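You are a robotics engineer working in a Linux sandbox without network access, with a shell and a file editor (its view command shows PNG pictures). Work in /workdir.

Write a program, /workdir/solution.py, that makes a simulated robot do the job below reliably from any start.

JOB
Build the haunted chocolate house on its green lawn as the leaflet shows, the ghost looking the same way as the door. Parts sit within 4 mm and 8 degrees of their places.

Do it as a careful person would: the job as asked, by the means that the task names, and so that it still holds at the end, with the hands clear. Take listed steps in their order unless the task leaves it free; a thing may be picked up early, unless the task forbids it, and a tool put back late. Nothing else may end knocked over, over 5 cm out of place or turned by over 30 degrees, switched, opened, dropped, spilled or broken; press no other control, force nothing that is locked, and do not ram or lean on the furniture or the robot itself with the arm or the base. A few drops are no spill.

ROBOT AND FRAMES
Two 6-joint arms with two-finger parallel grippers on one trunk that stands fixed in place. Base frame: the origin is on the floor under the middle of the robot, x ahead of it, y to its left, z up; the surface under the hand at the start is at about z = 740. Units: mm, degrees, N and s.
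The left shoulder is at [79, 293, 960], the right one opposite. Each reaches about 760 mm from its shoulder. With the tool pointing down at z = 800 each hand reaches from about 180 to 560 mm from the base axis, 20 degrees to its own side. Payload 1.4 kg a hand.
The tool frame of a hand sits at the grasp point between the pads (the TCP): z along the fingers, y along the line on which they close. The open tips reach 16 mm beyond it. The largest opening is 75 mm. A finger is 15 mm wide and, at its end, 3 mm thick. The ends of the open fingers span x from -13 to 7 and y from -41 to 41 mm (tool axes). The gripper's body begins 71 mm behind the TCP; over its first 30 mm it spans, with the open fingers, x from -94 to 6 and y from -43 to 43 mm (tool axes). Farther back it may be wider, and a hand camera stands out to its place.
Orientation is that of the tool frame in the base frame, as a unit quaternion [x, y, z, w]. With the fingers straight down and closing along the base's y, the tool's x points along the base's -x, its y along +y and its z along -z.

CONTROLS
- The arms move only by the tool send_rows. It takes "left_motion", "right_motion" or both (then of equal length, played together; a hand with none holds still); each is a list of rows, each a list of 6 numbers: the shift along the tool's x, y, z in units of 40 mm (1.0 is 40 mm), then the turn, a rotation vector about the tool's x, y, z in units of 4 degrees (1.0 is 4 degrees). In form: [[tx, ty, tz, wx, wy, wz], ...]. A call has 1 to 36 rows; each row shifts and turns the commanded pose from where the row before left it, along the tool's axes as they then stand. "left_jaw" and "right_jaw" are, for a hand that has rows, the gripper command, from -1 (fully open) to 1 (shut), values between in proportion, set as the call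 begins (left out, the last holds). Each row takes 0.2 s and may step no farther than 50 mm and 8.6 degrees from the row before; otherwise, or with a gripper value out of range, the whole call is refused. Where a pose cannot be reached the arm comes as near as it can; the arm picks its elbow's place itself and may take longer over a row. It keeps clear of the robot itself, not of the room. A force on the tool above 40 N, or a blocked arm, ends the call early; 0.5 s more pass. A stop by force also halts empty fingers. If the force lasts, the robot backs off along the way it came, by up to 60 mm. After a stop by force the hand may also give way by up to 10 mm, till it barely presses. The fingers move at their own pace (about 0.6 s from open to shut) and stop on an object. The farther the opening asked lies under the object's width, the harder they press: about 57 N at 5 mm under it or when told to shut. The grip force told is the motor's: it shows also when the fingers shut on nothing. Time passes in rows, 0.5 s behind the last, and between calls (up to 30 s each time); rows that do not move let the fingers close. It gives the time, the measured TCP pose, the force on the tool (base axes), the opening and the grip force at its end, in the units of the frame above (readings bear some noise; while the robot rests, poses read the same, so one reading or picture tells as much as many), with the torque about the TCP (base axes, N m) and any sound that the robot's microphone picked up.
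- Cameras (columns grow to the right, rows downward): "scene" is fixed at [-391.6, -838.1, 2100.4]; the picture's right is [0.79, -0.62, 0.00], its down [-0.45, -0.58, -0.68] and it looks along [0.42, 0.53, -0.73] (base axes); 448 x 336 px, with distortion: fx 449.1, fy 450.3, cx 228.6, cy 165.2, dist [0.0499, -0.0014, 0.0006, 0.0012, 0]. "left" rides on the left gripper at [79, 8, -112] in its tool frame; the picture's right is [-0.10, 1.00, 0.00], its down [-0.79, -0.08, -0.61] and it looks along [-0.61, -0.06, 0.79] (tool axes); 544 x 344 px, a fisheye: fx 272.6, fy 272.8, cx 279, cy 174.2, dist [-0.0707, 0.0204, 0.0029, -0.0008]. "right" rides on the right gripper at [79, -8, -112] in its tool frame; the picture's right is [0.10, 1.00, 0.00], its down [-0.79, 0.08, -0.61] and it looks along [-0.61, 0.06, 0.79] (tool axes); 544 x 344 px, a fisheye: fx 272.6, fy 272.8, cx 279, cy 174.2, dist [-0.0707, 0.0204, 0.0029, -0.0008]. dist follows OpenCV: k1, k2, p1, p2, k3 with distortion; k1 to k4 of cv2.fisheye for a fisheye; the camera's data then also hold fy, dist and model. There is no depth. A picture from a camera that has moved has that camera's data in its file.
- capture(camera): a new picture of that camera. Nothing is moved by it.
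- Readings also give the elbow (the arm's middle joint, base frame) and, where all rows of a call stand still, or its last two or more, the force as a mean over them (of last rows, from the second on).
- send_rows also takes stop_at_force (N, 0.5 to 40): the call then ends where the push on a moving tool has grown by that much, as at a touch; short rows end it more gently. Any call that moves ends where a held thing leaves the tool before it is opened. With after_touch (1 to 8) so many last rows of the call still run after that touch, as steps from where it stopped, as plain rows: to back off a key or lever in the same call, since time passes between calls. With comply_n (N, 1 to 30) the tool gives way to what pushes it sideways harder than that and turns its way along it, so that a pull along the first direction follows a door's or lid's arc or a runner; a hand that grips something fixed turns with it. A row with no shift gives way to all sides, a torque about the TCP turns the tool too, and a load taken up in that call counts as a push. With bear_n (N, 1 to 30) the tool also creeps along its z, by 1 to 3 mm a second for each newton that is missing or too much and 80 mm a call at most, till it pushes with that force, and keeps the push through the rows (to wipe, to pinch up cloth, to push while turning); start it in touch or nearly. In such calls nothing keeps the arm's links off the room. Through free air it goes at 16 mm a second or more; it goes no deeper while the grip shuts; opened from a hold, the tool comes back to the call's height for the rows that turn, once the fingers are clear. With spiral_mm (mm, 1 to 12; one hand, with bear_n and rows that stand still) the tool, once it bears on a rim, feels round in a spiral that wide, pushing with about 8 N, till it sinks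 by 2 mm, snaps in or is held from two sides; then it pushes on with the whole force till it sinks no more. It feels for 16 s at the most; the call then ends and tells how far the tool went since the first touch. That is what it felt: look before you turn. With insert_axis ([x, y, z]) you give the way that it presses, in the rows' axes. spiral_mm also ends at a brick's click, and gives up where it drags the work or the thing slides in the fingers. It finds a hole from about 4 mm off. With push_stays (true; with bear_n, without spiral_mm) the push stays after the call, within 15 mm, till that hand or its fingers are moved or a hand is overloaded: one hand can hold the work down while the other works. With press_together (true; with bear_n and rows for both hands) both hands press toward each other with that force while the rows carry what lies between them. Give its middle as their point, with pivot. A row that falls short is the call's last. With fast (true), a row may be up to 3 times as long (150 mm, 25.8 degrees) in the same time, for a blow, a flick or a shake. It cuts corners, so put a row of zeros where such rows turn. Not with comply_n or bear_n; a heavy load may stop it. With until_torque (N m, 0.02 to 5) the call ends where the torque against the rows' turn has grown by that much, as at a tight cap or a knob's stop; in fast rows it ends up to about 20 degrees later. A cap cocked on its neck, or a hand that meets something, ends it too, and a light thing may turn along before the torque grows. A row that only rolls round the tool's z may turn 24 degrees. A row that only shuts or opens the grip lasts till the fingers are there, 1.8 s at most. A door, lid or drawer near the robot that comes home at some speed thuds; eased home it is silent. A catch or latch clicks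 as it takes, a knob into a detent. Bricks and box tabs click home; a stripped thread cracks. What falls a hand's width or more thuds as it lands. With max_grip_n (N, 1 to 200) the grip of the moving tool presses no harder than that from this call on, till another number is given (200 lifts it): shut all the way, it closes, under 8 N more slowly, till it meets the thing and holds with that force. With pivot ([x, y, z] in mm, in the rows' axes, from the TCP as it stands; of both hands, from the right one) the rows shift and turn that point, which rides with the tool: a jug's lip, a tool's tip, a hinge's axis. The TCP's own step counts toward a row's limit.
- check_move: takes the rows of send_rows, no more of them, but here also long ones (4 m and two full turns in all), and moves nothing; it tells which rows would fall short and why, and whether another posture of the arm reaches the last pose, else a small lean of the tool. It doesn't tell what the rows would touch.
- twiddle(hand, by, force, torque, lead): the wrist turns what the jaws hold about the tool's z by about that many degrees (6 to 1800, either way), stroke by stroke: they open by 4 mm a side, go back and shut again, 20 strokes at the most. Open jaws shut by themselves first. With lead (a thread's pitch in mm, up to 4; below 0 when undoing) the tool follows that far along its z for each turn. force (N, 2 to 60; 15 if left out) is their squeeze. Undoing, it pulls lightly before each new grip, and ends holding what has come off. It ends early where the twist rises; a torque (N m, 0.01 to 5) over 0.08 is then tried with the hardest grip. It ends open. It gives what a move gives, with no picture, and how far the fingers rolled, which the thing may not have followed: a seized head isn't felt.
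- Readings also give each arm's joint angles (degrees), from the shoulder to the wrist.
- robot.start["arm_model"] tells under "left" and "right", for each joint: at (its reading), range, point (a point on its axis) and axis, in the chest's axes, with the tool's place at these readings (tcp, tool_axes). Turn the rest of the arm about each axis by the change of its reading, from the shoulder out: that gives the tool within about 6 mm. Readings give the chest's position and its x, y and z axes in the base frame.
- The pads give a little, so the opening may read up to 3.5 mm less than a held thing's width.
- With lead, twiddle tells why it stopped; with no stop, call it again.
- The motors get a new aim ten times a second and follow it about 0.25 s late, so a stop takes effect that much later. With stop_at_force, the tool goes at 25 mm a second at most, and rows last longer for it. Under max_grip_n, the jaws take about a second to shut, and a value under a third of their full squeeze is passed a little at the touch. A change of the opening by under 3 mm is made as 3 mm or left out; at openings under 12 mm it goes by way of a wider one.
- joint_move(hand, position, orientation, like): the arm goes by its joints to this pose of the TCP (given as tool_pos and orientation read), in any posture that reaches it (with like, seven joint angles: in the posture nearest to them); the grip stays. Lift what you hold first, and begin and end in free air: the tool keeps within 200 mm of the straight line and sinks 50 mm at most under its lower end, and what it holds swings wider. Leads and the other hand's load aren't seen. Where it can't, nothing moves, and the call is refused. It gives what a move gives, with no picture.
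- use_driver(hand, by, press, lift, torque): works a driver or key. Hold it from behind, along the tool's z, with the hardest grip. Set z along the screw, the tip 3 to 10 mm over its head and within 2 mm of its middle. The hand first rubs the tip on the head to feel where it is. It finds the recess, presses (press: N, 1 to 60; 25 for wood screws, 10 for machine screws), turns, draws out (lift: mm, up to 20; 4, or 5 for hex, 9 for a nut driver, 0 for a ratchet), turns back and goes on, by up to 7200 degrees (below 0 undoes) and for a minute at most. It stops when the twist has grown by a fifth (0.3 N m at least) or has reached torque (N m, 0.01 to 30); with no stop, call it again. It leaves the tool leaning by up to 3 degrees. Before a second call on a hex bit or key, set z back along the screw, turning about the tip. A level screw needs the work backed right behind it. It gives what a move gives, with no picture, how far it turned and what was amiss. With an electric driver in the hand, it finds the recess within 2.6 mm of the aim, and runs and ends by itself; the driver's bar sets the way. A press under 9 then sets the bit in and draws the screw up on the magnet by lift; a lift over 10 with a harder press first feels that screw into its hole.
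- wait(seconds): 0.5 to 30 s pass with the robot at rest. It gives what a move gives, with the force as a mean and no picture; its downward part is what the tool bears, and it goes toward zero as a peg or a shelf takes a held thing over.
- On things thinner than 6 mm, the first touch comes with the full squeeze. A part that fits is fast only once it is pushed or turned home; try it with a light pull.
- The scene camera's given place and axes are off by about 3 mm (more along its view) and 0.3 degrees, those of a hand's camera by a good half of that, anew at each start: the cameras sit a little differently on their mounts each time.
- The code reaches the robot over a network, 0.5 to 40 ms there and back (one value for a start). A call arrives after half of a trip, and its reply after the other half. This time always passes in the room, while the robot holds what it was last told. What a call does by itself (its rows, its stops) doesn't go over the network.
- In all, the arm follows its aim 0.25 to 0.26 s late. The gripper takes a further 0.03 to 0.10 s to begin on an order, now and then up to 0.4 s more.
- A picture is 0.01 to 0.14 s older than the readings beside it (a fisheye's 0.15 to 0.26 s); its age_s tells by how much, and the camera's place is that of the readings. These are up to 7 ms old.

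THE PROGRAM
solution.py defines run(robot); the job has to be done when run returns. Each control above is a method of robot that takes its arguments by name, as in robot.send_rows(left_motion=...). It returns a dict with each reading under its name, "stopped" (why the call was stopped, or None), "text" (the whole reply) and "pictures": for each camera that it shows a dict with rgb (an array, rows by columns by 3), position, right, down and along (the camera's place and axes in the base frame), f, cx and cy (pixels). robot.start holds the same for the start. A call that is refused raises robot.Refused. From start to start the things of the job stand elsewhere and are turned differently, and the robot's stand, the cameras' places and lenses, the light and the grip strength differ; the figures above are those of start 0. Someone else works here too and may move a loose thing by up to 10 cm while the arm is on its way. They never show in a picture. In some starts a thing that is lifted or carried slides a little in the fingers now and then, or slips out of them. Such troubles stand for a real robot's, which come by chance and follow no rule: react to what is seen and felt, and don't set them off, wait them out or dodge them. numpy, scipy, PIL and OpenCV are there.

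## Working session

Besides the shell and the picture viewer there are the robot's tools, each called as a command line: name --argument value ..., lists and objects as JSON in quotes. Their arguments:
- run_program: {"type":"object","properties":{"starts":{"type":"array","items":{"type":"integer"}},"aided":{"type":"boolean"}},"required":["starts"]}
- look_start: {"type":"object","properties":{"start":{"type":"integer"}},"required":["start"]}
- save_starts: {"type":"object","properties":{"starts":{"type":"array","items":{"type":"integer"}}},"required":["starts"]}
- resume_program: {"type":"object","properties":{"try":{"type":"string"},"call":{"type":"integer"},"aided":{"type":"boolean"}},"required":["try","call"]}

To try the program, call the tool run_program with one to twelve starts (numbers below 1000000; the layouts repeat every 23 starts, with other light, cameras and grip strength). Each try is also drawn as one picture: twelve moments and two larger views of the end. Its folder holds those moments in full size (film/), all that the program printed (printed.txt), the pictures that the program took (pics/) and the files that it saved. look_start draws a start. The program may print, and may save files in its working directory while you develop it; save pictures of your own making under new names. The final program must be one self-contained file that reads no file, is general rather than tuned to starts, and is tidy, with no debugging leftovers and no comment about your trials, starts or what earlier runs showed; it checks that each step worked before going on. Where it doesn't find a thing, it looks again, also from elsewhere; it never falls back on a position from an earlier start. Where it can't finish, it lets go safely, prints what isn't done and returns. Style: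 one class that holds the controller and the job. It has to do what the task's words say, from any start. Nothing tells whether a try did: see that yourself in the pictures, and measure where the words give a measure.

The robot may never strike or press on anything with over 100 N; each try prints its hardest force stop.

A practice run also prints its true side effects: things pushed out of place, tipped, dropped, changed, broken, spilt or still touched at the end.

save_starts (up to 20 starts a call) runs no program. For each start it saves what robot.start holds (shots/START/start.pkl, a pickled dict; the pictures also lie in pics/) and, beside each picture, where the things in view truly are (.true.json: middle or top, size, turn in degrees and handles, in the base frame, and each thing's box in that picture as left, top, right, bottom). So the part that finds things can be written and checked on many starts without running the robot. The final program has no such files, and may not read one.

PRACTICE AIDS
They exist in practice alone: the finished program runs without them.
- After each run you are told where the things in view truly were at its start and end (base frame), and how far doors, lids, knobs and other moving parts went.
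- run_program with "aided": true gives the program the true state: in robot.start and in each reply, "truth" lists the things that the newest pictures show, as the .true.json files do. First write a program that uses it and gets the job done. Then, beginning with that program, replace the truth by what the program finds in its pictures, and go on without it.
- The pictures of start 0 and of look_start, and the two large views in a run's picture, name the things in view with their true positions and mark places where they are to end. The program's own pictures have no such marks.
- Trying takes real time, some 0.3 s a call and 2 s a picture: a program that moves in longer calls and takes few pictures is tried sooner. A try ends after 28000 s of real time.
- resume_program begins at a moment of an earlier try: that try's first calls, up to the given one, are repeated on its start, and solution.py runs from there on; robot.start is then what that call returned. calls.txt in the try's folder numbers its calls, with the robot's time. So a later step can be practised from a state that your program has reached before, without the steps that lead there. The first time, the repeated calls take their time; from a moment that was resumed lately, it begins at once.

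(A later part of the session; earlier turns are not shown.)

```bash
cd /workdir; python3 - <<'E'
from ed import F
pt=F('pt.py')
pt.cut("    def let_go(s","    def drag(s,tray,path):","""    def play(s,arm,postures,gap=None,**k):
        P=np.array(postures)
        for th in s.parts:
            if th.parent is th.base and not s.in_hand(th) and th.kind in ('roof','door gable','tombstone','pumpkin','tower') and th is not s.last:
                c=s.clearance(arm,P,max(arm.gap,gap or 0) if len(P)==1 else arm.gap,[(th.shape,s.place(th))])
                tools=s.tool_at(arm,P);pts=apply(tools,HAND[:,:3]+HAND[:,4:]*[0,(max(arm.gap,gap or 0) if len(P)==1 else arm.gap)/2,0])
                c=(distances([(th.shape,s.place(th))],pts)-HAND[:,3]).min()
                key=s.last.kind[:3]+'>'+th.kind[:3]
                if c<6 and key!='spi>tow': s.c[key]=min(s.c.get(key,9),c)
        if os.environ.get('V'): print('play',arm.hand,len(P),P[-1],joint_room(P).min())
        return super().play(arm,postures,gap,**k)
""")
pt.sub("b.c=[];","b.c={};b.last=None;").sub("*b.c,","*['%s%.0f'%kv for kv in b.c.items()],")
pt.sub("        s.robot.width=plan.grasp.width;","        s.last=plan.thing;s.robot.width=plan.grasp.width;")
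pt.sub("import pickle,sys,time","import pickle,sys,time,os")
pt.sub("    import os\n","")
pt.sub("    def drag(s,tray,path):","""    def attempt(s,action,*a):
        def logged(*a):
            try: action(*a)
            except Exception:
                if os.environ.get('V'): import traceback;traceback.print_exc(file=sys.stdout);sys.exit()
                raise
        return super().attempt(action if action==s.relax else logged,*a)
    def drag(s,tray,path):""")
E
export OMP_NUM_THREADS=1 OPENBLAS_NUM_THREADS=1; V=1 python3 pt.py 5 | tail -32 | cut -c1-150
```

```text
play right 6 [ 19.2  65.6  39.   50.8  47.3 -56.1] 6.902643850621196
play right 6 [ 19.2  66.8  44.5  44.2  47.3 -56.1] 15.804667066479801
play right 1 [ 19.2  66.8  44.5  44.2  47.3 -56.1] 20.48816677965712
play right 9 [ 19.2  66.6  30.3  58.6  47.3 -56.1] 6.2973765202067185
play right 12 [ 48.3  51.6  42.6  46.6  59.8 -31.7] 6.37152585613903
play left 14 [ 23.2 -38.2 149.4  24.   95.8   5.8] 9.671482978185608
play right 8 [ 48.3  50.8  58.8  31.1  59.8 -31.7] 19.703831187243658
play right 3 [ 48.3  51.2  60.4  29.2  59.8 -31.7] 35.619978626449836
play right 5 [ 48.3  51.5  61.3  28.   59.8 -31.7] 36.56945180348838
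play right 1 [ 48.3  51.5  61.3  28.   59.8 -31.7] 37.31739291367225
play right 1 [ 48.3  51.5  61.3  28.   59.8 -31.7] 37.31739291367225
play right 7 [ 48.3  50.7  47.8  42.2  59.8 -31.7] 23.80363800440462
play right 26 [-55. -15. 115.  80.  90.   0.] 8.0
Traceback (most recent call last):
  File "/workdir/pt.py", line 77, in logged
    try: action(*a)
         ~~~~~~^^^^
  File "/tmp/sol_pt.py", line 1814, in advance
    self.take(plan)
    ~~~~~~~~~^^^^^^
  File "/workdir/pt.py", line 63, in take
    super().take(plan)
    ~~~~~~~~~~~~^^^^^^
  File "/tmp/sol_pt.py", line 1546, in take
    self.travel(arm, self.joints_for(arm, aim(1)), plan.start.gap)
    ~~~~~~~~~~~^^^^^^^^^^^^^^^^^^^^^^^^^^^^^^^^^^^^^^^^^^^^^^^^^^^
  File "/tmp/sol_pt.py", line 1389, in travel
    postures = self.paced(arm, self.route(arm, self.posture(arm), joints))
                               ~~~~~~~~~~^^^^^^^^^^^^^^^^^^^^^^^^^^^^^^^^
  File "/tmp/sol_pt.py", line 1295, in route
    raise RuntimeError('there is no clear way')
RuntimeError: there is no clear way
```

```bash
cd /workdir; cat > /tmp/x.py <<'E'
def main(b):
    rng = np.random.default_rng(0); out = []
    arm = b.arms['right']
    b.play(b.arms['left'], b.paced(b.arms['left'], np.array([b.posture(b.arms['left']), PARKED])))
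    slab = [(dark([box((-80, 165), (-440, 440), (795, 868))]), np.eye(4))]
    while len(out) < 700:
        q = rng.uniform([-20, -70, 40, -40, 30, -110], [125, 40, 172, 80, 150, 110])
        T = arm_frames('right', q)[-1]
        if joint_room(q) < 3 or T[0, 3] > 260 or T[2, 3] < 850 or T[2, 3] > 1200 or T[1,3] > 250: continue
        if b.clearance(arm, q[None], OPEN, slab)[0] < 10: continue
        r = b.robot.check_move(right_motion=[(as_step(between(arm.command, T)) / ROW).tolist()])
        out.append((q, r['text']))
    pickle.dump(out, open('probe.pkl', 'wb'))
E
./build.sh dev /tmp/x.py
```

```text
(no output)
```

run_program --starts '[0]' --aided true

```text
start 0: the program ran to its end; ended at 27 s after 701 calls; force stops 0; side effects: none; picture: runs/023_start0/film.png
truly, at the start (base frame, mm): chocolate lawn middle [433.0, 119.0, 748.0], turned -121.0 degrees; moon gable middle [501.0, 379.0, 807.0], turned -111.0 degrees; door gable middle [456.0, 396.0, 807.0], turned -111.0 degrees; purple roof middle [495.0, -170.0, 786.0], turned -90.0 degrees; side wall middle [411.0, 413.0, 780.0], turned -111.0 degrees; side wall middle [367.0, 430.0, 780.0], turned -111.0 degrees; round tower middle [276.0, -230.0, 799.0], turned 180.0 degrees; purple spire middle [487.0, -298.0, 772.0], turned 147.0 degrees; tombstone middle [332.0, 474.0, 770.0], turned -111.0 degrees; tombstone middle [312.0, 421.0, 770.0], turned -111.0 degrees; chocolate ghost middle [315.0, -90.0, 769.0], turned -75.0 degrees; chocolate pumpkin middle [599.0, -119.0, 763.0], turned -41.0 degrees; slotted block middle [411.0, 413.0, 749.0], turned -111.0 degrees
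truly, at the end (base frame, mm): chocolate lawn middle [433.0, 119.0, 748.0], turned -121.0 degrees; moon gable middle [501.0, 379.0, 807.0], turned -111.0 degrees; door gable middle [456.0, 396.0, 807.0], turned -111.0 degrees; purple roof middle [495.0, -170.0, 786.0], turned -90.0 degrees; side wall middle [411.0, 413.0, 780.0], turned -111.0 degrees; side wall middle [367.0, 430.0, 780.0], turned -111.0 degrees; round tower middle [276.0, -230.0, 799.0], turned 180.0 degrees; purple spire middle [487.0, -298.0, 772.0], turned 147.0 degrees; tombstone middle [332.0, 474.0, 770.0], turned -111.0 degrees; tombstone middle [312.0, 421.0, 770.0], turned -111.0 degrees; chocolate ghost middle [315.0, -90.0, 769.0], turned -75.0 degrees; chocolate pumpkin middle [599.0, -119.0, 763.0], turned -41.0 degrees; slotted block middle [411.0, 413.0, 749.0], turned -111.0 degrees
real 154 s, cpu 2 s, sim 3 s, left 11
```

```bash
cd /workdir; cat > a.py <<'E'
from lk import *
import re,collections
out=pickle.load(open('runs/023_start0/probe.pkl','rb'))
print(collections.Counter(re.sub(r'[-\d.]+','#',t)[:110] for q,t in out).most_common(5))
Q=np.array([q for q,t in out]);hit=np.array(["robot's body" in t for q,t in out]);other=np.array(['other arm' in t for q,t in out])
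fr=np.array(arm_frames('right',Q));T=fr[-1]
pts=apply(T,HAND[:,:3]+HAND[:,4:]*[0,37.5,0])
elbow,bend,wrist=fr[2:5,:,:3,3]
links=np.stack([(elbow+bend)/2,(elbow+3*bend)/4,bend,wrist,wrist+40*fr[4,:,:3,0]],1)
P=np.concatenate([pts,links],1);Rr=np.r_[HAND[:,3],[42]*5]
ok=np.array(['fall short' not in t and 'short by' not in t for q,t in out])
print(hit.sum(),other.sum(),ok.sum())
best=[]
for x in range(0,140,20):
  for y in (40,80,120,160,200):
    for z in (950,1050,1150,1300):
        c=(distances([(dark([box((-80,x),(-y,y),(868,z))]),np.eye(4))],P)-Rr).min(1)
        best.append(((c[hit]>15).sum()*3+(c[ok]<15).sum(),x,y,z,(c[hit]>15).sum(),(c[ok]<15).sum()))
print(sorted(best)[:8])
for k in np.flatnonzero(hit)[:25]: print(Q[k].round(),T[k,:3,3].round(),re.findall(r'short by [\d.]+',out[k][1]))
E
python3 a.py | cut -c1-400
```

```text
[('every row is in reach', 419), ("right hand would fall short: row # (row #: the arm would meet the robot's body; short by # mm and # degrees; n", 168), ('right hand would fall short: row # (row #: joint # at its end (# is at the shoulder); short by # mm and # degr', 82), ("right hand would fall short: row # (row #: the arm would meet the robot's body; short by # mm and # degrees; a", 21), ('righ
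189 5 419
[(np.int64(193), 0, 40, 1300, np.int64(43), np.int64(64)), (np.int64(214), 0, 160, 1300, np.int64(26), np.int64(136)), (np.int64(216), 0, 200, 1300, np.int64(24), np.int64(144)), (np.int64(221), 20, 40, 1300, np.int64(43), np.int64(92)), (np.int64(223), 0, 160, 1150, np.int64(31), np.int64(130)), (np.int64(225), 0, 200, 1150, np.int64(29), np.int64(138)), (np.int64(230), 0, 80, 1300, np.int64(40),
[118. -19. 140.  20.  94.  63.] [-111.  -36.  936.] ['short by 122.0']
[114.  36.  42.  64. 148. 101.] [ -54.  235. 1128.] ['short by 169.0']
[119. -29. 113.  31. 132. -78.] [  50.   12. 1198.] ['short by 134.0']
[117. -56. 154. -33.  76. -15.] [ -96.  -58. 1194.] ['short by 40.0']
[104.  20.  92.  16. 129.  40.] [  20.  220. 1008.] ['short by 75.0']
[ -8. -34. 162.  17. 137.  -9.] [ 211. -449.  901.] ['short by 115.0']
[  2. -60. 137.  63. 137.   2.] [ 166. -417. 1031.] ['short by 46.0']
[124.  31.  78.  58.  41.  91.] [-314.  -19. 1016.] ['short by 323.0']
[112.  13. 105.  61.  30.  37.] [-192.  -89. 1018.] ['short by 164.0']
[ 79. -30. 160.  59. 133. -86.] [ 218. -245.  912.] ['short by 3.0']
[106. -13. 138.  -8.  56.  77.] [-160.   10. 1030.] ['short by 174.0']
[111.   7.  67.  76.  71.  71.] [-161.    9. 1148.] ['short by 187.0']
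[ 90. -11. 129.  45.  55.  94.] [-71. -28. 983.] ['short by 68.0']
[124.   9.  85.  70. 115. -37.] [ -51.   30. 1048.] ['short by 151.0']
[ 98. -61. 154.  55.  86.  12.] [  24. -177.  908.] ['short by 124.0']
[105.  14.  83.  72. 133. -25.] [  99.   51. 1057.] ['short by 45.0']
[121.  13.  55.  73. 131. -12.] [ -34.   79. 1187.] ['short by 154.0']
[ 12. -64. 149.  77.  45.  79.] [  92. -142. 1003.] ['short by 21.0']
[110.  19.  58.  70.  79.  91.] [-163.  106. 1135.] ['short by 230.0']
[104.   5. 111.  59.  60.  38.] [-109.  -61.  966.] ['short by 102.0']
[105. -28. 158.  -2. 110. -30.] [ 62. -15. 914.] ['short by 27.0']
[109.   9.  86.  27. 104.  80.] [-108.  187. 1114.] ['short by 238.0']
[110.  -5. 132. -17.  39. 100.] [-214.   -9. 1080.] ['short by 230.0']
[107. -28. 133. -20.  46.  29.] [-159.  -21. 1162.] ['short by 168.0']
[ 64. -31. 140.  78. 120.  90.] [ 148. -223.  924.] ['short by 8.0']
```

```bash
cd /workdir; cat >> a.py <<'E'
print('----')
short=np.array([float((re.findall(r'short by ([\d.]+)',t) or [0])[0]) for q,t in out])
def own(k,shape,frame): return (distances([(shape,frame)],P[k,:len(HAND)])-HAND[:,3]).min()
up=np.array([own(k,LINKS[1],fr[1,k]) for k in range(len(Q))])
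fo=np.array([own(k,LINKS[2],fr[2,k]) for k in range(len(Q))])
base=(distances([(dark([lathe([(55,868),(55,1000)],60,-300)]),np.eye(4))],pts)-HAND[:,3]).min(1)
slab=(distances([(dark([box((-80,165),(-440,440),(795,868))]),np.eye(4))],P)-Rr).min(1)
post=(distances([(dark([box((-40,0),(-40,40),(868,1400))]),np.eye(4))],P)-Rr).min(1)
print('ok min',*[np.percentile(v[ok],[0,2,5]) for v in (up,fo,base,slab,post)])
for k in np.flatnonzero(hit&(short<60)): print(Q[k].round().astype(int),T[k,:3,3].round().astype(int),int(short[k]),*['%.0f'%v[k] for v in (up,fo,base,slab,post)])
q=np.array([91,14,92,60,126,74.]);f=np.array(arm_frames('right',q));p=apply(f[-1],HAND[:,:3]+HAND[:,4:]*[0,37.5,0]);print(p.min(0),p.max(0),f[2:5,:3,3])
E
python3 a.py | sed -n '/----/,$p' | sed -E 's/ +/ /g' | cut -c1-200 | head -75
```

```text
----
ok min [-40.6 -16.1 -9.3] [-64.2 -62.3 -59.7] [-25.9 6.2 10.3] [ 8.5 12.5 16.8] [-22.8 -16.9 -10.3]
[117 -56 154 -33 76 -15] [ -96 -58 1194] 40 40 -24 40 28 8
[ 2 -60 137 63 137 2] [ 166 -417 1031] 46 -21 -46 12 28 28
[ 79 -30 160 59 133 -86] [ 218 -245 912] 3 -23 -42 -18 8 28
[105 14 83 72 133 -25] [ 99 51 1057] 45 40 -55 40 28 -57
[ 12 -64 149 77 45 79] [ 92 -142 1003] 21 -29 -60 -13 28 28
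[105 -28 158 -2 110 -30] [ 62 -15 914] 27 21 -14 40 10 -18
[ 64 -31 140 78 120 90] [ 148 -223 924] 8 -16 -62 -2 28 28
[ 83 -19 154 -10 52 33] [-25 -2 940] 49 40 -13 40 28 -20
[ 96 2 105 67 82 -56] [ 43 -16 964] 40 40 -51 40 28 -18
[-16 -41 154 45 62 11] [ 216 -255 902] 27 -40 -31 -36 25 28
[ 51 -49 148 66 104 -61] [ 190 -265 931] 11 -23 -51 -2 28 28
[ 91 -21 126 41 78 11] [ 12 -30 979] 11 40 -29 40 28 -20
[ 60 -24 147 76 129 14] [ 164 -313 933] 59 -58 -60 -5 25 28
[ 63 -60 135 74 117 21] [ 157 -241 995] 21 -27 -58 12 28 28
[ 42 -38 145 75 99 25] [ 112 -264 916] 38 -36 -59 -7 25 28
[ 22 -48 148 53 77 -14] [ 183 -220 920] 44 -54 -39 -34 28 28
[ 95 -18 142 34 51 73] [-97 -86 954] 31 40 -23 40 28 -20
[107 -13 122 76 109 -9] [ 73 -139 971] 19 12 -60 40 28 -17
[101 -9 127 7 129 4] [ 89 80 1010] 14 40 -12 40 28 -42
[100 29 84 44 100 -57] [ 47 170 931] 12 40 -31 40 28 -37
[ 99 -23 132 48 63 46] [ -78 -101 975] 31 40 -34 40 28 -18
[ 43 -60 155 65 140 63] [ 198 -313 925] 33 -27 -48 -18 28 28
[ 58 -46 146 67 100 -71] [ 184 -236 931] 5 -15 -51 5 28 28
[ 4 -2 138 54 129 5] [ 210 -393 894] 18 -13 -38 3 28 28
[ 96 -38 150 5 43 3] [ -89 -61 1011] 36 27 -11 40 28 -20
[ 97 -22 138 46 33 49] [-119 -137 1010] 31 40 -29 40 28 -10
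[ 89 -53 162 -21 38 1] [ -70 -63 1058] 24 40 -14 40 28 -3
[ 93 -20 111 46 73 17] [ -16 -4 1068] 47 40 -33 40 28 -20
[117 -16 134 44 138 27] [ 58 -56 952] 49 35 -28 40 28 -20
[ 91 -36 122 24 56 -38] [ -15 4 1140] 45 40 -18 40 28 -12
[ 99 -3 123 -8 108 -66] [ 78 155 1058] 30 40 -15 40 28 -34
[ 96 -10 112 54 82 -9] [ 13 -19 994] 32 40 -40 40 28 -20
[108 10 119 76 123 -37] [113 -94 947] 31 40 -59 40 28 -52
[ 97 -11 114 76 68 -67] [ 10 -96 979] 14 40 -60 40 28 -18
[ 98 18 81 77 121 52] [ 65 48 999] 23 40 -61 40 28 -33
[120 -20 94 64 132 29] [ 11 -26 1153] 41 40 -47 40 28 -20
[ 82 -32 143 78 85 -49] [ 88 -237 918] 43 -40 -62 -27 28 28
[ 31 -31 141 75 96 -71] [ 174 -299 926] 8 -17 -60 -0 28 28
[102 4 103 1 143 24] [ 81 173 1120] 55 40 -9 40 28 -44
[ 80 -11 95 66 75 89] [ 30 27 1112] 12 40 -50 40 28 -27
[113 -52 156 -3 85 -54] [ -36 -18 1047] 46 40 -15 40 28 -20
[ 90 -12 149 -25 77 -72] [ 62 99 977] 32 40 -20 40 28 -19
[ 42 -59 145 70 55 79] [ 46 -135 1000] 5 -12 -54 4 28 28
[102 3 85 77 140 38] [ 106 13 1086] 21 40 -60 40 28 -52
[106 -41 122 50 103 92] [ -17 -47 1098] 13 40 -36 40 28 -20
[ 83 -18 116 45 111 100] [ 120 41 1046] 9 40 -31 40 28 -31
[115 -51 143 5 112 -27] [ 15 -16 1115] 10 40 -14 40 28 -20
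[90 30 83 48 37 70] [ -96 134 1010] 44 40 -31 40 28 -6
[ 6 -65 145 62 32 -18] [ 129 -158 1012] 50 -51 -44 -31 28 28
[123 -26 124 45 130 108] [ -44 -4 1053] 59 40 -30 40 28 -20
[101 -7 87 53 109 30] [ 26 65 1132] 12 40 -38 40 28 -38
[108 -35 165 -12 119 -11] [ 60 -21 925] 14 34 -14 40 11 -18
[ 85 9 112 64 62 81] [-32 -13 944] 50 40 -47 40 28 -27
[103 -6 89 66 140 -2] [ 122 5 1137] 22 40 -48 40 28 -50
[107 28 97 75 113 -30] [ 60 -18 912] 36 40 -60 40 20 -46
[112 -15 101 51 125 56] [ -4 33 1106] 57 40 -35 40 28 -35
[107 -9 122 31 118 -7] [ 43 33 980] 40 40 -22 40 28 -52
[ 91 -55 146 70 110 -53] [ 149 -203 953] 10 -21 -54 -9 28 28
[100 14 96 75 101 14] [ 36 -30 953] 19 40 -60 40 28 -38
[ 79 -26 104 43 38 -32] [ 0 -4 1180] 18 40 -27 40 28 -11
[ 86 3 106 69 122 93] [128 -9 958] 7 40 -52 40 28 -31
[ 78 -12 135 64 105 5] [ 125 -182 906] 6 -17 -48 9 11 28
[ 46 -65 153 48 69 3] [ 121 -147 948] 57 -59 -34 -48 28 28
[108 -47 162 -6 87 12] [-46 -32 971] 59 40 -15 40 28 -17
[ -8 -58 144 77 90 5] [ 124 -305 934] 39 -54 -62 -5 28 28
[101 18 118 -17 139 86] [ 63 210 966] 39 40 -13 40 28 -40
[-34.3 6.7 957. ] [ 175.5 140.9 1145.3] [[ 58.5 -216.1 1216.2]
 [ 54.1 35.9 1206.3]
 [ 53.8 53.8 1134.5]]
```

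```bash
cd /workdir; python3 - <<'E'
from ed import F
p1,p2,p3,p4,dev=F('p1'),F('p2'),F('p3'),F('p4'),F('dev')
p1.cut("ROBOT_TRUNK =","LEAFLET_SPACE =","""# The robot's slab, its mast and the feet of its arms.
ROBOT_TRUNK = dark([box((-80, 165), (-440, 440), (795, 868)), box((-80, -12), (-35, 35), (868, 1400)),
                    *(lathe([(52, 868), (52, 1020)], 60, y, 8) for y in (-300, 300))])
""")
p3.cut("    def route(self","    # ------------------------------------------------------------ moving",'''    def route(self, arm, start, goal, more=()):
        """Postures from one in free air to another, over an arch as high as the things between them need.

        Returns the room that it has to spare with them.
        """
        obstacles, load = [*self.obstacles(), *self.other_arm(arm), *more], self.load(arm)
        best, lift = (-np.inf, None), np.eye(6)[1]
        for first, second, steepness in ARCHES:
            corners = [start, *[start - first * lift] * steepness, *[goal - second * lift] * steepness, goal]
            path = BPoly(np.array(corners)[:, None], [0, 1])(np.linspace(0, 1, 41))
            if joint_room(path[1:-1]).min() >= min(0, *joint_room(path[[0, -1]])):
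                room = self.clearance(arm, path, arm.gap, obstacles, load)
                spots = self.tool_at(arm, path)[:, :3, 3]
                needed = np.minimum(*(min(room[end], FREE_AIR) - 3 + 0.12 * length(spots - spots[end]) for end in (0, -1)))
                best = max(best, ((room - needed.clip(max=25)).min(), path), key=lambda entry: entry[0])
                if best[0] >= 0:
                    break
        return best

''')
p3.cut("        postures = self.paced(arm, self.route(","    def park(",'''        best = -9, None
        for stops in ((), (READY,), (PARKED,)):
            postures = [self.posture(arm), *stops, joints]
            spares, paths = zip(*(self.route(arm, *ends) for ends in zip(postures, postures[1:])))
            best = max(best, (min(spares) - 3 * len(stops), paths), key=lambda entry: entry[0])
            if best[0] >= -3:
                break
        if best[1] is None:
            raise RuntimeError('there is no clear way')
        postures = [posture for path in best[1] for posture in self.paced(arm, path)]
        self.play(arm, postures + postures[-1:], gap)

''')
p2.sub("PARKED = np.array([-55.0, -15.0, 115.0, 80.0, 90.0, 0.0])","READY, PARKED = np.array([[0.0, 5.0, 85.0, 65.0, 90.0, 0.0], [-55.0, -15.0, 115.0, 80.0, 90.0, 0.0]])")
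p4.sub("if self.route(watcher, self.posture(watcher), posture, working, required=False) is not None:","if self.route(watcher, self.posture(watcher), posture, working)[0] >= 0:")
E
cat > a.py <<'E'
from lk import *
for q in (READY,PARKED):
    f=np.array(arm_frames('right',q));print(f[-1][:3,3],hand_room(f[-1],75,[(ROBOT_TRUNK,np.eye(4))]),joint_room(q))
out=pickle.load(open('runs/023_start0/probe.pkl','rb'))
Q=np.array([q for q,t in out]);hit=np.array(["robot's body" in t for q,t in out]);ok=np.array(['every row' in t for q,t in out])
c=hand_room(np.array(arm_frames('right',Q))[-1],75,[(ROBOT_TRUNK,np.eye(4))])
print(np.sort(c[hit])[-25:],(c[ok]<13).sum())
E
python3 a.py;  ./ptall.sh 0 1 3 5 13 19 | sed -E 's/DRAG.*takes/takes/' | cut -c1-300
```

```text
[ 409.7 -300.  1046.6] 40.0 23.0
[ 151.4 -430.5  991.2] 40.0 8.0
[15.4 15.6 16.1 17.6 18.8 19.6 20.  22.9 23.9 25.1 27.4 28.  29.1 30.5 30.8 32.4 33.3 34.7 36.  39.  40.  40.  40.  40.  40. ] 78
 1 0 sim 456 s, 166 calls, 139 pics, cpu 8 roof:r-40/24 c6.0 tomb:l-48/24 c6.4 tomb:l+8/24 c4.0 pump:r-48/24 c5.8 takes 11 | tom>roo4 pum>roo4 | si350/0.9 si280/0.9 mo440/0.6 do350/0.7 ro280/0.9 to440/0.7 sp440/0.8 to440/0.7 to440/0.4 pu440/0.7 gh350/0.1
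 1 1 sim 544 s, 201 calls, 155 pics, cpu 11 takes 15 | tom>roo4 pum>roo2 pum>doo5 | si350/0.9 si350/0.9 mo350/0.7 do440/0.6 ro350/0.7 to440/0.6 sp350/0.9 to440/0.7 to350/0.7 pu350/0.8 gh440/0.9
 1 3 sim 475 s, 168 calls, 139 pics, cpu 10 roof:r-56/24 c6.1 tomb:l+32/24 c6.3 tomb:l+8/24 c4.0 takes 11 | spi>roo4 tom>roo2 gho>pum5 | si280/0.9 si350/0.9 mo350/0.8 do440/0.6 ro440/0.7 to350/0.8 sp350/0.9 to350/0.7 to440/0.3 pu440/0.7 gh440/0.3
 1 5 sim 487 s, 174 calls, 143 pics, cpu 8 takes 12 | tom>tom6 pum>roo3 | si350/0.6 si350/0.6 mo350/0.8 do350/0.7 ro350/0.8 to440/0.9 sp350/0.9 to440/0.7 to440/0.3 pu440/0.2 gh440/0.7
 1 13 sim 498 s, 174 calls, 143 pics, cpu 8 takes 12 | tom>roo4 tom>tom3 | si350/0.7 si350/0.7 mo350/0.9 do440/0.9 ro280/0.8 to440/0.7 sp350/0.9 to440/0.7 to440/0.5 pu350/0.7 gh350/0.6
 1 19 sim 469 s, 169 calls, 139 pics, cpu 8 roof:r-32/24 c4.2 tomb:l-48/24 c6.9 tomb:l+16/24 c4.7 takes 11 | tom>roo4 gho>roo6 gho>pum5 | si280/0.9 si350/0.8 mo350/0.7 do350/0.8 ro350/0.7 to350/0.9 sp350/0.9 to440/0.9 to440/0.6 pu350/0.9 gh350/0.1
```

```bash
cd /workdir; python3 - <<'E'
from ed import F
p1,p2,p3,p4,dev=F('p1'),F('p2'),F('p3'),F('p4'),F('dev')
p3.sub('''        return Record(gap=gap, empty=empty[1], loaded=loaded[1],
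                      cost=3 / room + 8 / joint_margin + empty[0] + loaded[0] + 2 * hidden)''',
'''        crowding = 20 / hand_room(tool, gap, [entry for entry in others if entry[0] is MODELS['roof']], floor=False).clip(2, 14)
        return Record(gap=gap, empty=empty[1], loaded=loaded[1],
                      cost=3 / room + 8 / joint_margin + empty[0] + loaded[0] + 2 * hidden + crowding)''')
p1.sub("def hand_room(tools, gap, obstacles, load=NO_LOAD):","def hand_room(tools, gap, obstacles, load=NO_LOAD, floor=True):")
p1.sub("points[..., 2] - TABLE)\n    return (room","points[..., 2] - TABLE * floor)\n    return (room")
p3.sub("if len(plans) >= 6 or len(berths) > 400 or plans and len(berths) > 80:","if len(plans) >= 14 or len(berths) > 400 or plans and len(berths) > 160:")
p4.sub('''            room = self.clearance(arm, joints, arm.gap, self.obstacles()).min()
            return min(room, 10, 2 * joint_room(joints).min())''','''            standing = self.bulk(self.lawn, self.lawn.pose)
            room = min(hand_room(self.tool_at(arm, joints), arm.gap, standing).min(),
                       self.clearance(arm, joints, arm.gap, self.obstacles()).min() + 5)
            return min(room, 8, 2 * joint_room(joints).min())''')
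p4.sub('''                self.travel(watcher, posture, OPEN, alone=False)
                self.watcher = watcher
                self.loosen(thing, self.slack(thing))
                return
''','''                if self.attempt(self.travel, watcher, posture, OPEN, False):
                    self.watcher = watcher
                    return self.loosen(thing, self.slack(thing))
        self.park(watcher)
''')
E
time ./ptall.sh $(seq 0 22) | sed -E 's/cpu ([0-9]+) .*(tomb:[^ ]*) c[0-9.]+ (tomb:[^ ]*).*takes/cpu \1 \2 \3 takes/; s/s, .*pics,//' | cut -d'|' -f1,2 | cut -c1-300
```

```text
 1 0 sim 462  cpu 12 tomb:l-56/24 tomb:l+8/24 takes 11 | gho>tow4 
 1 1 sim 544  cpu 14 tomb:l-56/24 tomb:l+8/24 takes 15 | 
12 Trouble: the ghost did not go in
 1 Not done: ghost
 1 2 sim 621  cpu 15 tomb:l+24/24 tomb:l+0/24 takes 13 | tom>tom6 
 1 3 sim 479  cpu 15 tomb:l-56/24 tomb:l+8/24 takes 11 | gho>roo5 gho>pum4 
 1 4 sim 506  cpu 16 tomb:l+24/24 tomb:l+0/24 takes 12 | tom>roo5 tom>tom3 gho>tow5 
 1 5 sim 491  cpu 11 tomb:l+16/24 tomb:l+0/24 takes 12 | tom>tom6 
 1 6 sim 498  cpu 14 tomb:l+24/24 tomb:l+0/24 takes 12 | tom>roo5 tom>tom3 
 1 7 sim 520  cpu 16 tomb:l+24/24 tomb:l+0/24 takes 13 | tom>roo5 tom>tom3 
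12 Trouble: the pumpkin did not go in
 1 Not done: pumpkin, ghost
 1 8 sim 547  cpu 15 tomb:l+16/24 tomb:l+0/24 takes 12 | tom>tom6 
 1 9 sim 471  cpu 15 tomb:l+40/24 tomb:l+8/24 takes 11 | tom>roo4 gho>pum5 
12 Trouble: the pumpkin did not go in
 1 Not done: pumpkin, ghost
 1 10 sim 560  cpu 16 tomb:l+24/24 tomb:l+16/24 takes 11 | tom>tom6 
 1 11 sim 560  cpu 15 tomb:l-56/24 tomb:l+16/24 takes 15 | pum>doo6 pum>roo5 gho>tow4 
 1 12 sim 486  cpu 15 tomb:l+24/24 tomb:l+0/24 takes 12 | 
 1 13 sim 504  cpu 11 tomb:l-48/24 tomb:l+0/24 takes 12 | tom>roo4 tom>tom3 
 1 14 sim 534  cpu 15 tomb:l+16/24 tomb:l+0/24 takes 14 | tom>roo5 tom>tom3 gho>tow4 
 1 15 sim 481  cpu 12 tomb:l+24/24 tomb:l+0/24 takes 11 | tom>roo5 tom>tom3 gho>tow4 
 1 16 sim 576  cpu 16 tomb:l-56/24 tomb:l+8/24 takes 16 | 
 1 17 sim 545  cpu 15 tomb:l+24/24 tomb:l+8/24 takes 15 | tom>tom6 
 1 18 sim 458  cpu 12 tomb:l+24/24 tomb:l+0/24 takes 11 | tom>roo5 tom>tom3 gho>tow4 
 1 19 sim 467  cpu 13 tomb:l-48/24 tomb:l+32/24 takes 11 | tom>roo4 gho>tow4 
 1    BAD right [131.3 -42.8 119.2 155.6  92.9 175.3]
 1    BAD right [135.1 -41.6 120.7 156.4  94.7 172.5]
 1    BAD right [139.1 -41.2 122.1 157.4  96.6 169.5]
 1    BAD right [143.3 -41.3 123.4 158.5  98.5 166.4]
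 1    BAD right [147.5 -41.6 124.7 159.7 100.4 163.3]
 1    BAD right [151.7 -42.2 126.  160.9 102.4 160.2]
 1    BAD right [155.9 -42.9 127.3 162.1 104.4 157.1]
 1    BAD right [160.2 -43.7 128.5 163.4 106.4 153.9]
 1    BAD right [164.5 -44.8 129.7 164.7 108.4 150.7]
 1 20 sim 471  cpu 14 tomb:l+24/24 tomb:l+0/24 takes 12 | tom>tom6 
12 Trouble: the pumpkin did not go in
 1 Not done: pumpkin, ghost
 1 21 sim 569  cpu 14 tomb:l+16/24 tomb:l+0/24 takes 13 | tow>roo5 tom>tom6 
 1 22 sim 481  cpu 15 tomb:l+24/24 tomb:l+0/24 takes 12 | tom>roo5 tom>tom3 gho>pum5 
real	2m58.046s
user	5m30.759s
sys	0m7.864s
```

```bash
cd /workdir; export OMP_NUM_THREADS=1 OPENBLAS_NUM_THREADS=1; V=1 python3 pt.py 20 | grep -m3 -B5 BAD | cut -c1-150; V=1 python3 pt.py 10 | tail -20 | grep play | tail -4; V=1 python3 pt.py 2 | tail -20 | grep play | tail -4
```

```text
play left 7 [ 51.5  23.4 130.6  26.   90.  -38.5] 44.379677368861536
play left 1 [ 51.5  23.4 130.6  26.   90.  -38.5] 44.379677368861536
play left 10 [ 51.5  11.1 124.1  44.8  90.  -38.5] 43.24265935021444
play left 13 [ 50.1  48.1  67.7  64.2  90.  -67.9] 23.752865174306095
play right 28 [  7.3 -22.6 133.8  43.9  61.  -46.2] 8.000138615863008
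   BAD right [131.3 -42.8 119.2 155.6  92.9 175.3]
   BAD right [135.1 -41.6 120.7 156.4  94.7 172.5]
   BAD right [139.1 -41.2 122.1 157.4  96.6 169.5]
play right 1 [ -7.7  28.4 122.1  29.4  90.  -49.7] 52.86639477389572
play right 10 [ -7.7  17.4 115.9  46.6  90.  -49.7] 41.3616318161107
play right 25 [ 55.7  67.4  36.9  75.7  90.  -31.3] 6.011686168337334
play left 22 [ -15.3    9.5  104.    77.9   54.  -109.1] 8.034962869022564
play left 1 [ 50.1  40.5  98.4  33.7 104.2  62.2] 54.258209736103225
play left 10 [ 50.1  32.4  91.8  48.4 104.2  62.2] 39.61478131894887
play left 15 [ 14.6  55.4  50.7  62.8  78.5 -45.3] 21.897061357990154
play right 23 [ 22.1  62.9  36.1  60.5  49.1 -60.2] 8.348482957900814
```

```bash
cd /workdir; python3 - <<'E'
from ed import F
p1,p2,p3,p4,dev=F('p1'),F('p2'),F('p3'),F('p4'),F('dev')
p1.cut("def joint_room(","# ---------------------------------------------------------------- pictures",'''def joint_room(joints):
    """Degrees left to the nearest joint limit; negative beyond reach.

    A stretched arm bends its wrist less far, and the wrist has to stay in front of the shoulder's upright axis.
    """
    upper, fore, hand = np.moveaxis(np.radians(np.cumsum(joints[..., 1:4], -1)), -1, 0)
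    out = 20 + UPPER_ARM * np.sin(upper) + FOREARM[0] * np.sin(fore) - FOREARM[1] * np.cos(fore) + WRIST * np.sin(hand)
    room = np.minimum(74 + 0.21 * joints[..., 2] - joints[..., 3], (out - 40) / 4)
    return np.nan_to_num(np.minimum(np.minimum(joints - LOWER, UPPER - joints).min(-1), room), nan=-99.0)


''')
p2.sub('''def list_grasps(kind):''','''def foot_ends(kind, tool):
    """The two ends of a tab or peg, either of which may go into the hole first, and the lean that lowers it by DIP."""
    half = FOOT[kind][0]
    heading = np.degrees(np.arctan2(-tool[0, 1], tool[1, 1])) if kind in ROUND else 0
    return turn(Z, heading + np.array([0, 180])) @ shift(half), np.degrees(np.arcsin(min(DIP / (2 * half), 0.2)))


def dipped(kind, tool):
    """The tool's poses, in the frame of a part's seat, while either end of the foot dips into its hole."""
    if kind not in FOOT:
        return np.array([tool, tool])
    ends, lean = foot_ends(kind, tool)
    return shift(z=RISE) @ ends @ turn(Y, lean) @ np.linalg.inv(ends) @ tool


def list_grasps(kind):''')
p3.sub('''            first, last = rooms[:len(path)].min(0), rooms[len(path):]
''','''            dipping = joint_room(self.joints_for(arm, np.array(goals)[:, None, None] @ dips)).max(-1)
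            first, last = rooms[:len(path)].min(0), np.minimum(rooms[len(path):], dipping)
''')
p3.sub('''        poses = np.array([grasp.pose for grasp in grasps])
        for arm''','''        poses = np.array([grasp.pose for grasp in grasps])
        dips = np.array([dipped(thing.kind, pose) for pose in poses])
        for arm''')
p4.sub('''        half, depth = FOOT[thing.kind]
        lean = np.degrees(np.arcsin(min(DIP / (2 * half), 0.2)))
''','''        (choices, lean), depth = foot_ends(thing.kind, np.linalg.inv(thing.pose)), FOOT[thing.kind][1]
''')
p4.sub('''        closing = np.degrees(np.arctan2(-thing.pose[1, 0], thing.pose[1, 1])) if thing.kind in ROUND else 0
        choices, aside = [turn(Z, closing + extra) @ shift(half) for extra in (0, 180)], 0.0
        down = np.array([0, 0, -1, 0, 0, 0])
''','''        down, aside = np.array([0, 0, -1, 0, 0, 0]), 0.0
''')
p4.sub("                choices.reverse()\n","                choices = choices[::-1]\n")
p4.sub('''            if not joint_room(joints).min() > 0:
                return -FAR
''','''            if not joint_room(joints).min() > -2:
                return -FAR
''').sub("return min(room, 8, 2 * joint_room(joints).min())","return min(room, 8, 2 * joint_room(joints).min() + 3)")
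E
cat > a.py <<'E'
from lk import *
q=np.array([20,-30,130,40,70,10.]);f=np.array(arm_frames('right',q));print(np.hypot(*(f[4,:2,3]-[60,-300])))
u,fo,h=np.radians(np.cumsum(q[1:4]));print(20+264*np.sin(u)+245*np.sin(fo)-60*np.cos(fo)+74*np.sin(h))
E
python3 a.py; ./ptall.sh 2 8 10 20 21 1 | sed -E 's/s, .*pics,//' | cut -d'|' -f1,2 | cut -c1-300
```

```text
187.26307326481074
187.26307326481074
12 Trouble: the ghost did not go in
 1 Not done: ghost
 1 2 sim 620  cpu 16 side:l+0/24 c6.0 side:l+0/16 c6.3 DRAG block[-60.   0.   0.] bloc:l+0/5 c7.5 moon:l-16/24 c6.6 door:l-8/24 c6.5 DRAG block[60.  0.  0.] bloc:l+0/5 c7.5 roof:l-48/24 c9.2 towe:l-24/24 c8.9 spir:l-24/24 c7.0 tomb:l+24/24 c7.5 tomb:l+0/24 c7.2 pump:l+0/24 c9.2 ghos:l-16/24 c7.6 tak
12 Trouble: the pumpkin did not go in
 1 Not done: pumpkin, ghost
 1 8 sim 547  cpu 16 side:l+0/24 c6.0 side:l+0/16 c6.6 DRAG block[-80. -20.  10.] bloc:l+0/5 c7.6 moon:l-16/24 c6.6 door:l-16/24 c6.5 DRAG block[ 80.  20. -10.] bloc:l+0/5 c7.6 roof:l-32/24 c6.9 towe:l-48/24 c9.4 spir:l-24/24 c7.0 tomb:l+16/24 c7.6 tomb:l+0/24 c7.3 pump:r-56/24 c9.9 takes 12 | tom>t
12 Trouble: the pumpkin did not go in
 1 Not done: pumpkin, ghost
 1 10 sim 555  cpu 17 DRAG lawn[-40. -40. -20.] lawn:l+0/17 c6.3 side:l-8/24 c6.2 side:l+0/16 c6.3 moon:l-16/24 c6.5 door:l+0/24 c6.7 roof:r-16/24 c6.2 towe:r-8/24 c6.0 spir:r+0/24 c6.4 tomb:l+24/24 c7.7 tomb:l+16/24 c8.2 pump:r+0/24 c8.9 takes 11 | tom>tom6 
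 1 20 sim 479  cpu 15 DRAG lawn[-40.   0. -20.] lawn:l-16/17 c6.6 side:l+0/24 c5.9 side:l+0/16 c6.3 moon:l-16/24 c6.5 door:l-16/24 c6.4 roof:r-24/24 c6.4 towe:r-24/24 c6.8 spir:l-16/24 c6.9 tomb:l+24/24 c7.3 tomb:l+0/24 c7.2 pump:l+0/24 c9.0 ghos:r+0/24 c6.3 takes 12 | tom>tom6 
12 Trouble: the pumpkin did not go in
 1 Not done: pumpkin, ghost
 1 21 sim 569  cpu 14 DRAG lawn[-40.   0.  -0.] lawn:l-32/17 c7.1 side:l+0/24 c6.0 side:l+0/16 c6.5 DRAG block[-60.  40.  70.] bloc:l+0/5 c7.6 moon:l-16/24 c6.5 door:l-16/24 c6.4 DRAG block[ 60. -40. -70.] bloc:l+0/5 c7.6 roof:r-56/24 c9.1 towe:r-72/24 c12.2 spir:l-32/24 c7.6 tomb:l+16/24 c7.8 tomb:
 1 1 sim 543  cpu 15 DRAG lawn[-80.   0. -80.] lawn:l-32/17 c7.2 side:l-8/24 c6.1 side:l-16/24 c6.7 DRAG block[-120.    0.    0.] bloc:l+0/5 c7.6 moon:l+16/24 c6.9 door:l+0/24 c6.5 DRAG block[80.  0.  0.] bloc:l+0/5 c7.5 DRAG block[40.  0.  0.] bloc:l+0/5 c7.6 roof:r-32/24 c7.3 towe:r-8/24 c6.1 spir
```

```bash
cd /workdir; export OMP_NUM_THREADS=1 OPENBLAS_NUM_THREADS=1; cp src/p4.py /tmp/p4.bak; python3 - <<'E'
from ed import F
F('p4').sub("            return min(room, 8, 2 *","""            if thing.kind=='pumpkin': print('EASE',joint_room(joints),self.clearance(arm, joints, arm.gap, self.obstacles()),[(t.kind,hand_room(self.tool_at(arm, joints), arm.gap, [(t.shape,self.place(t))],floor=False)) for t in self.things if self.known(t) and t is not thing and hand_room(self.tool_at(arm, joints), arm.gap, [(t.shape,self.place(t))],floor=False).min()<8])
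            return min(room, 8, 2 *""")
E
V=1 python3 pt.py 10 | grep EASE | head -2;V=1 python3 pt.py 8 | grep EASE | head -2; cp /tmp/p4.bak src/p4.py
```

```text
EASE [44.2 46. ] [-2.3 -1. ] [('door gable', array([5.2, 1.2])), ('roof', array([-2.3, -1. ]))]
EASE [44.2 46. ] [-2.3 -1. ] [('door gable', array([5.2, 1.2])), ('roof', array([-2.3, -1. ]))]
EASE [32.1 30.5] [-0.7 -1.3] [('roof', array([-0.7, -1.3]))]
EASE [47.7 47.4] [-1.4 -8.4] []
```

```bash
cd /workdir; python3 - <<'E'
from ed import F
p1,p2,p3,p4,dev=F('p1'),F('p2'),F('p3'),F('p4'),F('dev')
p2.cut("def dipped(","def list_grasps(","")
p3.sub('''            dipping = joint_room(self.joints_for(arm, np.array(goals)[:, None, None] @ dips)).max(-1)
            first, last = rooms[:len(path)].min(0), np.minimum(rooms[len(path):], dipping)
''','''            first, last = rooms[:len(path)].min(0), rooms[len(path):]
''')
p3.sub('''        dips = np.array([dipped(thing.kind, pose) for pose in poses])
''','')
p3.cut("    def berth(","        others, dragged =",'''    def dip_room(self, arm, thing, pose, grasp):
        """For either end of a part's foot, the room left to the hand and its joints while that end dips into the hole."""
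        ends, lean = foot_ends(thing.kind, grasp.pose)
        dips = np.array([shift(z=z) @ pose @ ends @ shift(x) @ turn(Y, lean) for x, z in ((-2, 13), (2, 6))])
        tools = (dips @ np.linalg.inv(ends) @ grasp.pose).reshape(4, 4, 4)
        joints, others = self.joints_for(arm, tools), self.obstacles(thing)
        room = np.minimum(hand_room(tools, grasp.width, [entry for entry in others if entry[0] is not self.lawn.shape]),
                          self.clearance(arm, np.nan_to_num(joints), grasp.width, others) + 5)
        return np.minimum(room, 2 * joint_room(joints) + 3).reshape(2, 2).min(0)

    def berth(self, arm, thing, pose, grasp, placing):
        """How a hand comes to a thing at this pose and leaves, empty and loaded; None if it can't."""
        tool = pose @ grasp.pose
        joint_margin = joint_room(self.joints_for(arm, tool))
        if not joint_margin > 2:
            return None
        gap, room = self.opening(arm, thing, pose, grasp)
        if room < 1.5:
            return None
        inserting = placing and thing.kind in FOOT and pose[2, 3] > TABLE + 3
        dipping = self.dip_room(arm, thing, pose, grasp).max() if inserting else FAR
        if dipping < 2.5:
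            return None
''')
p3.cut("        crowding = 20 / hand_room","        return Record(gap=gap",'''        eaves = hand_room(tool, gap, [entry for entry in others if entry[0] is MODELS['roof']], floor=False)
        crowding = 20 / np.clip(min(eaves, dipping), 2, 14)
''')
p3.sub('''            for end in (goals[goal], path[0]):
                key = hand, np.round(end @ poses[k], 1).tobytes()
                if key not in berths:
                    berths[key] = self.berth(arm, thing, end, grasps[k])''','''            for end, placing in ((goals[goal], True), (path[0], False)):
                key = hand, placing, np.round(end @ poses[k], 1).tobytes()
                if key not in berths:
                    berths[key] = self.berth(arm, thing, end, grasps[k], placing)''')
p4.sub("self.berth(arm, thing, self.place(base) @ seat, grasp), seat)","self.berth(arm, thing, self.place(base) @ seat, grasp, True), seat)")
p4.cut("        def ease(end):","        def press(","")
p4.sub('''        down, aside = np.array([0, 0, -1, 0, 0, 0]), 0.0
''','''        down, aside, jams = np.array([0, 0, -1, 0, 0, 0]), 0.0, np.zeros(2)
''')
p4.sub('''            end = max(choices, key=ease)
            if ease(end) < -1:
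                break
''','''            rooms = self.dip_room(arm, thing, self.site(base, seat), self.present_grasp(arm))
            if rooms.max() < -1:
                break
            choice = np.argmax(rooms.clip(max=6) + rooms / 100 - jams)
            end = choices[choice]
''')
p4.sub("                choices = choices[::-1]\n","                jams[choice] += 1\n")
E
time ./ptall.sh $(seq 0 22) | sed -E 's/cpu ([0-9]+) .*(tomb:[^ ]*) c[0-9.]+ (tomb:[^ ]*)/cpu \1 \2 \3/; s/s, .*pics,//' | cut -d'|' -f1,2 | cut -c1-200
```

```text
 1 0 sim 468  cpu 12 tomb:l-56/24 tomb:l+8/24 c8.1 pump:r+24/24 c8.8 ghos:l-8/24 c6.8 takes 11 | 
 1 1 sim 546  cpu 14 tomb:l-56/24 tomb:l+8/24 c8.3 pump:r+8/24 c11.6 ghos:r-32/24 c7.4 takes 15 | 
 1 2 sim 502  cpu 12 tomb:l+24/24 tomb:l+0/24 c7.3 pump:l+0/24 c9.2 ghos:l-8/24 c7.7 takes 13 | tom>tom6 gho>roo5 gho>pum4 
 1 3 sim 480  cpu 14 tomb:l-56/24 tomb:l+8/24 c8.2 pump:r+16/24 c7.4 ghos:r-8/24 c7.4 takes 11 | gho>roo5 gho>pum4 
 1 4 sim 506  cpu 16 tomb:l+24/24 tomb:l-8/24 c9.0 pump:l+0/24 c8.8 ghos:l+32/6 c11.2 takes 12 | gho>tow5 
 1 5 sim 492  cpu 10 tomb:l+16/24 tomb:l+0/24 c7.3 pump:l+0/24 c8.8 ghos:r-40/24 c10.7 takes 12 | tom>tom6 
 1 6 sim 495  cpu 14 tomb:l+24/24 tomb:l-16/24 c10.5 pump:l+0/24 c9.0 ghos:l+16/24 c7.5 takes 12 | tom>roo4 
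 1 7 sim 515  cpu 16 tomb:l+24/24 tomb:l-16/24 c10.5 pump:r-8/24 c6.0 pump:l+0/24 c9.3 ghos:l-32/24 c7.5 takes 13 | tom>roo4 
 1 8 sim 535  cpu 19 tomb:l+16/24 tomb:l+0/24 c7.4 pump:r-48/24 c12.2 ghos:r+0/24 c5.8 ghos:l-16/24 c8.3 takes 14 | tom>tom6 pum>roo4 
 1 9 sim 470  cpu 16 tomb:l+32/24 tomb:l+8/24 c8.3 pump:r+24/24 c8.2 ghos:r+0/24 c7.4 takes 11 | tom>roo2 gho>pum5 
 1 10 sim 472  cpu 15 tomb:l+24/24 tomb:l+8/24 c8.3 pump:r-8/24 c16.0 ghos:r-8/24 c7.3 takes 12 | tom>tom6 pum>roo3 gho>roo5 gho>pum4 
 1 11 sim 561  cpu 15 tomb:l-56/24 tomb:l+16/24 c8.4 pump:r+16/24 c8.4 ghos:r-24/24 c7.0 takes 15 | pum>doo6 pum>roo5 
 1 12 sim 483  cpu 15 tomb:l+24/24 tomb:l+0/24 c7.5 pump:l+16/24 c7.4 ghos:l+16/24 c7.1 takes 12 | 
 1 13 sim 504  cpu 11 tomb:l-48/24 tomb:l+8/24 c12.2 pump:l+0/24 c8.9 ghos:l-40/24 c7.9 takes 12 | tom>roo3 tom>tom3 
 1 14 sim 538  cpu 14 tomb:l+16/24 tomb:l+8/24 c11.9 pump:l+24/24 c9.3 ghos:l-24/24 c7.1 takes 14 | tom>roo3 tom>tom3 
 1 15 sim 478  cpu 12 tomb:l+24/24 tomb:l+0/24 c9.8 pump:l+0/24 c8.9 ghos:l-16/24 c7.7 takes 11 | gho>tow4 
 1 16 sim 577  cpu 16 tomb:l-56/24 tomb:l+8/24 c8.2 pump:r+16/24 c7.4 ghos:r-56/24 c9.5 takes 16 | 
 1 17 sim 547  cpu 14 tomb:l+24/24 tomb:l+8/24 c8.0 pump:l+16/24 c7.6 ghos:r+8/24 c6.9 takes 15 | tom>tom6 
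 1 18 sim 461  cpu 12 tomb:l+24/24 tomb:l+0/24 c9.8 pump:l+0/24 c9.0 ghos:l+16/24 c7.0 takes 11 | 
 1 19 sim 470  cpu 13 tomb:l-48/24 tomb:l+16/24 c8.8 pump:l+16/24 c9.1 ghos:r-24/24 c7.4 takes 11 | tom>roo4 
 1 20 sim 479  cpu 14 tomb:l+24/24 tomb:l+0/24 c7.3 pump:l+0/24 c9.0 ghos:r+0/24 c6.3 takes 12 | tom>tom6 
 1 21 sim 549  cpu 14 tomb:l+16/24 tomb:l+0/24 c7.4 pump:r-48/24 c14.7 ghos:l-24/24 c6.4 ghos:l-32/24 c9.8 takes 15 | tow>roo5 tom>tom6 pum>roo2 gho>roo3 
 1 22 sim 480  cpu 15 tomb:l+24/24 tomb:l-16/24 c10.7 pump:l+0/24 c8.8 ghos:l+0/24 c7.4 takes 12 | tom>roo4 gho>pum5 
real	2m55.101s
user	5m28.348s
sys	0m7.567s
```

```bash
cd /workdir; python3 - <<'E'
from ed import F
p1,p2,p3,p4,dev=F('p1'),F('p2'),F('p3'),F('p4'),F('dev')
p3.sub('''        if thing.kind == 'ghost' and support >= 0.45:
            self.read_face(view, thing)
''','''        for member in family:
            if member.kind == 'ghost' and member.support >= 0.45 and support >= 0.45:
                self.read_face(view, member)
''')
p4.sub("ghost.face *= 0.3 / ghost.face.max()","ghost.face *= 0.3 / max(ghost.face.max(), 0.3)")
p4.sub('''        self.relax(arm)
        self.play(arm, [self.posture(arm)], gap, pressing=True)
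        self.hand_over(thing, base)
        arm.held = None
''','''        self.attempt(self.relax, arm)
        self.attempt(self.play, arm, [self.posture(arm)], gap, True)
        self.hand_over(thing, base)
        arm.held = None
''')
p4.sub("views = [self.make_view(arm, self.reply['pictures'][arm.hand]) for arm in self.arms.values()]","views = [self.make_view(arm, self.robot.start['pictures'][arm.hand]) for arm in self.arms.values()]")
p4.cut("        for _, arm, joints in sorted(options, key=lambda option: option[0]):\n            if self.clearance(arm, joints[None], OPEN","        return None",'''        clear = ((arm, joints) for _, arm, joints in sorted(options, key=lambda option: option[0])
                 if self.clearance(arm, joints[None], OPEN, obstacles, self.load(arm))[0] > 26)
        for arm, joints in itertools.islice(clear, 0, 15, 7):
            if self.attempt(self.travel, arm, joints, None if arm.held else OPEN):
                return self.look(arm)
''')
p4.sub("        any(self.attempt(self.survey) for _ in range(3))\n","        self.attempt(self.survey)\n")
p4.sub("self.put(arm, part.base, self.seats(part) if part.spot else [])","self.put(arm, part.base, self.seats(part))")
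E
./ptall.sh 3 | cut -c1-100; ./build.sh dev; cp -r src old/src_c8b
```

```text
 1     ~~~~~~~~~~~~^^^^^^^^^^^^^^^^^^^^^^^^^^^^^^^^^^^^^^^^^^^^^^^^
 1   File "/workdir/pt.py", line 81, in attempt
 1     return super().attempt(action if action==s.relax else logged,*a)
 1            ~~~~~~~~~~~~~~~^^^^^^^^^^^^^^^^^^^^^^^^^^^^^^^^^^^^^^^^^^
 1   File "/tmp/sol_pt.py", line 1868, in attempt
 1     action(*arguments)
 1     ~~~~~~^^^^^^^^^^^^
 1   File "/workdir/pt.py", line 77, in logged
 1     try: action(*a)
 1          ~~~~~~^^^^
 1 TypeError: B.play() takes from 3 to 4 positional arguments but 5 were given
 1 3 TIMEOUT/ERR
```

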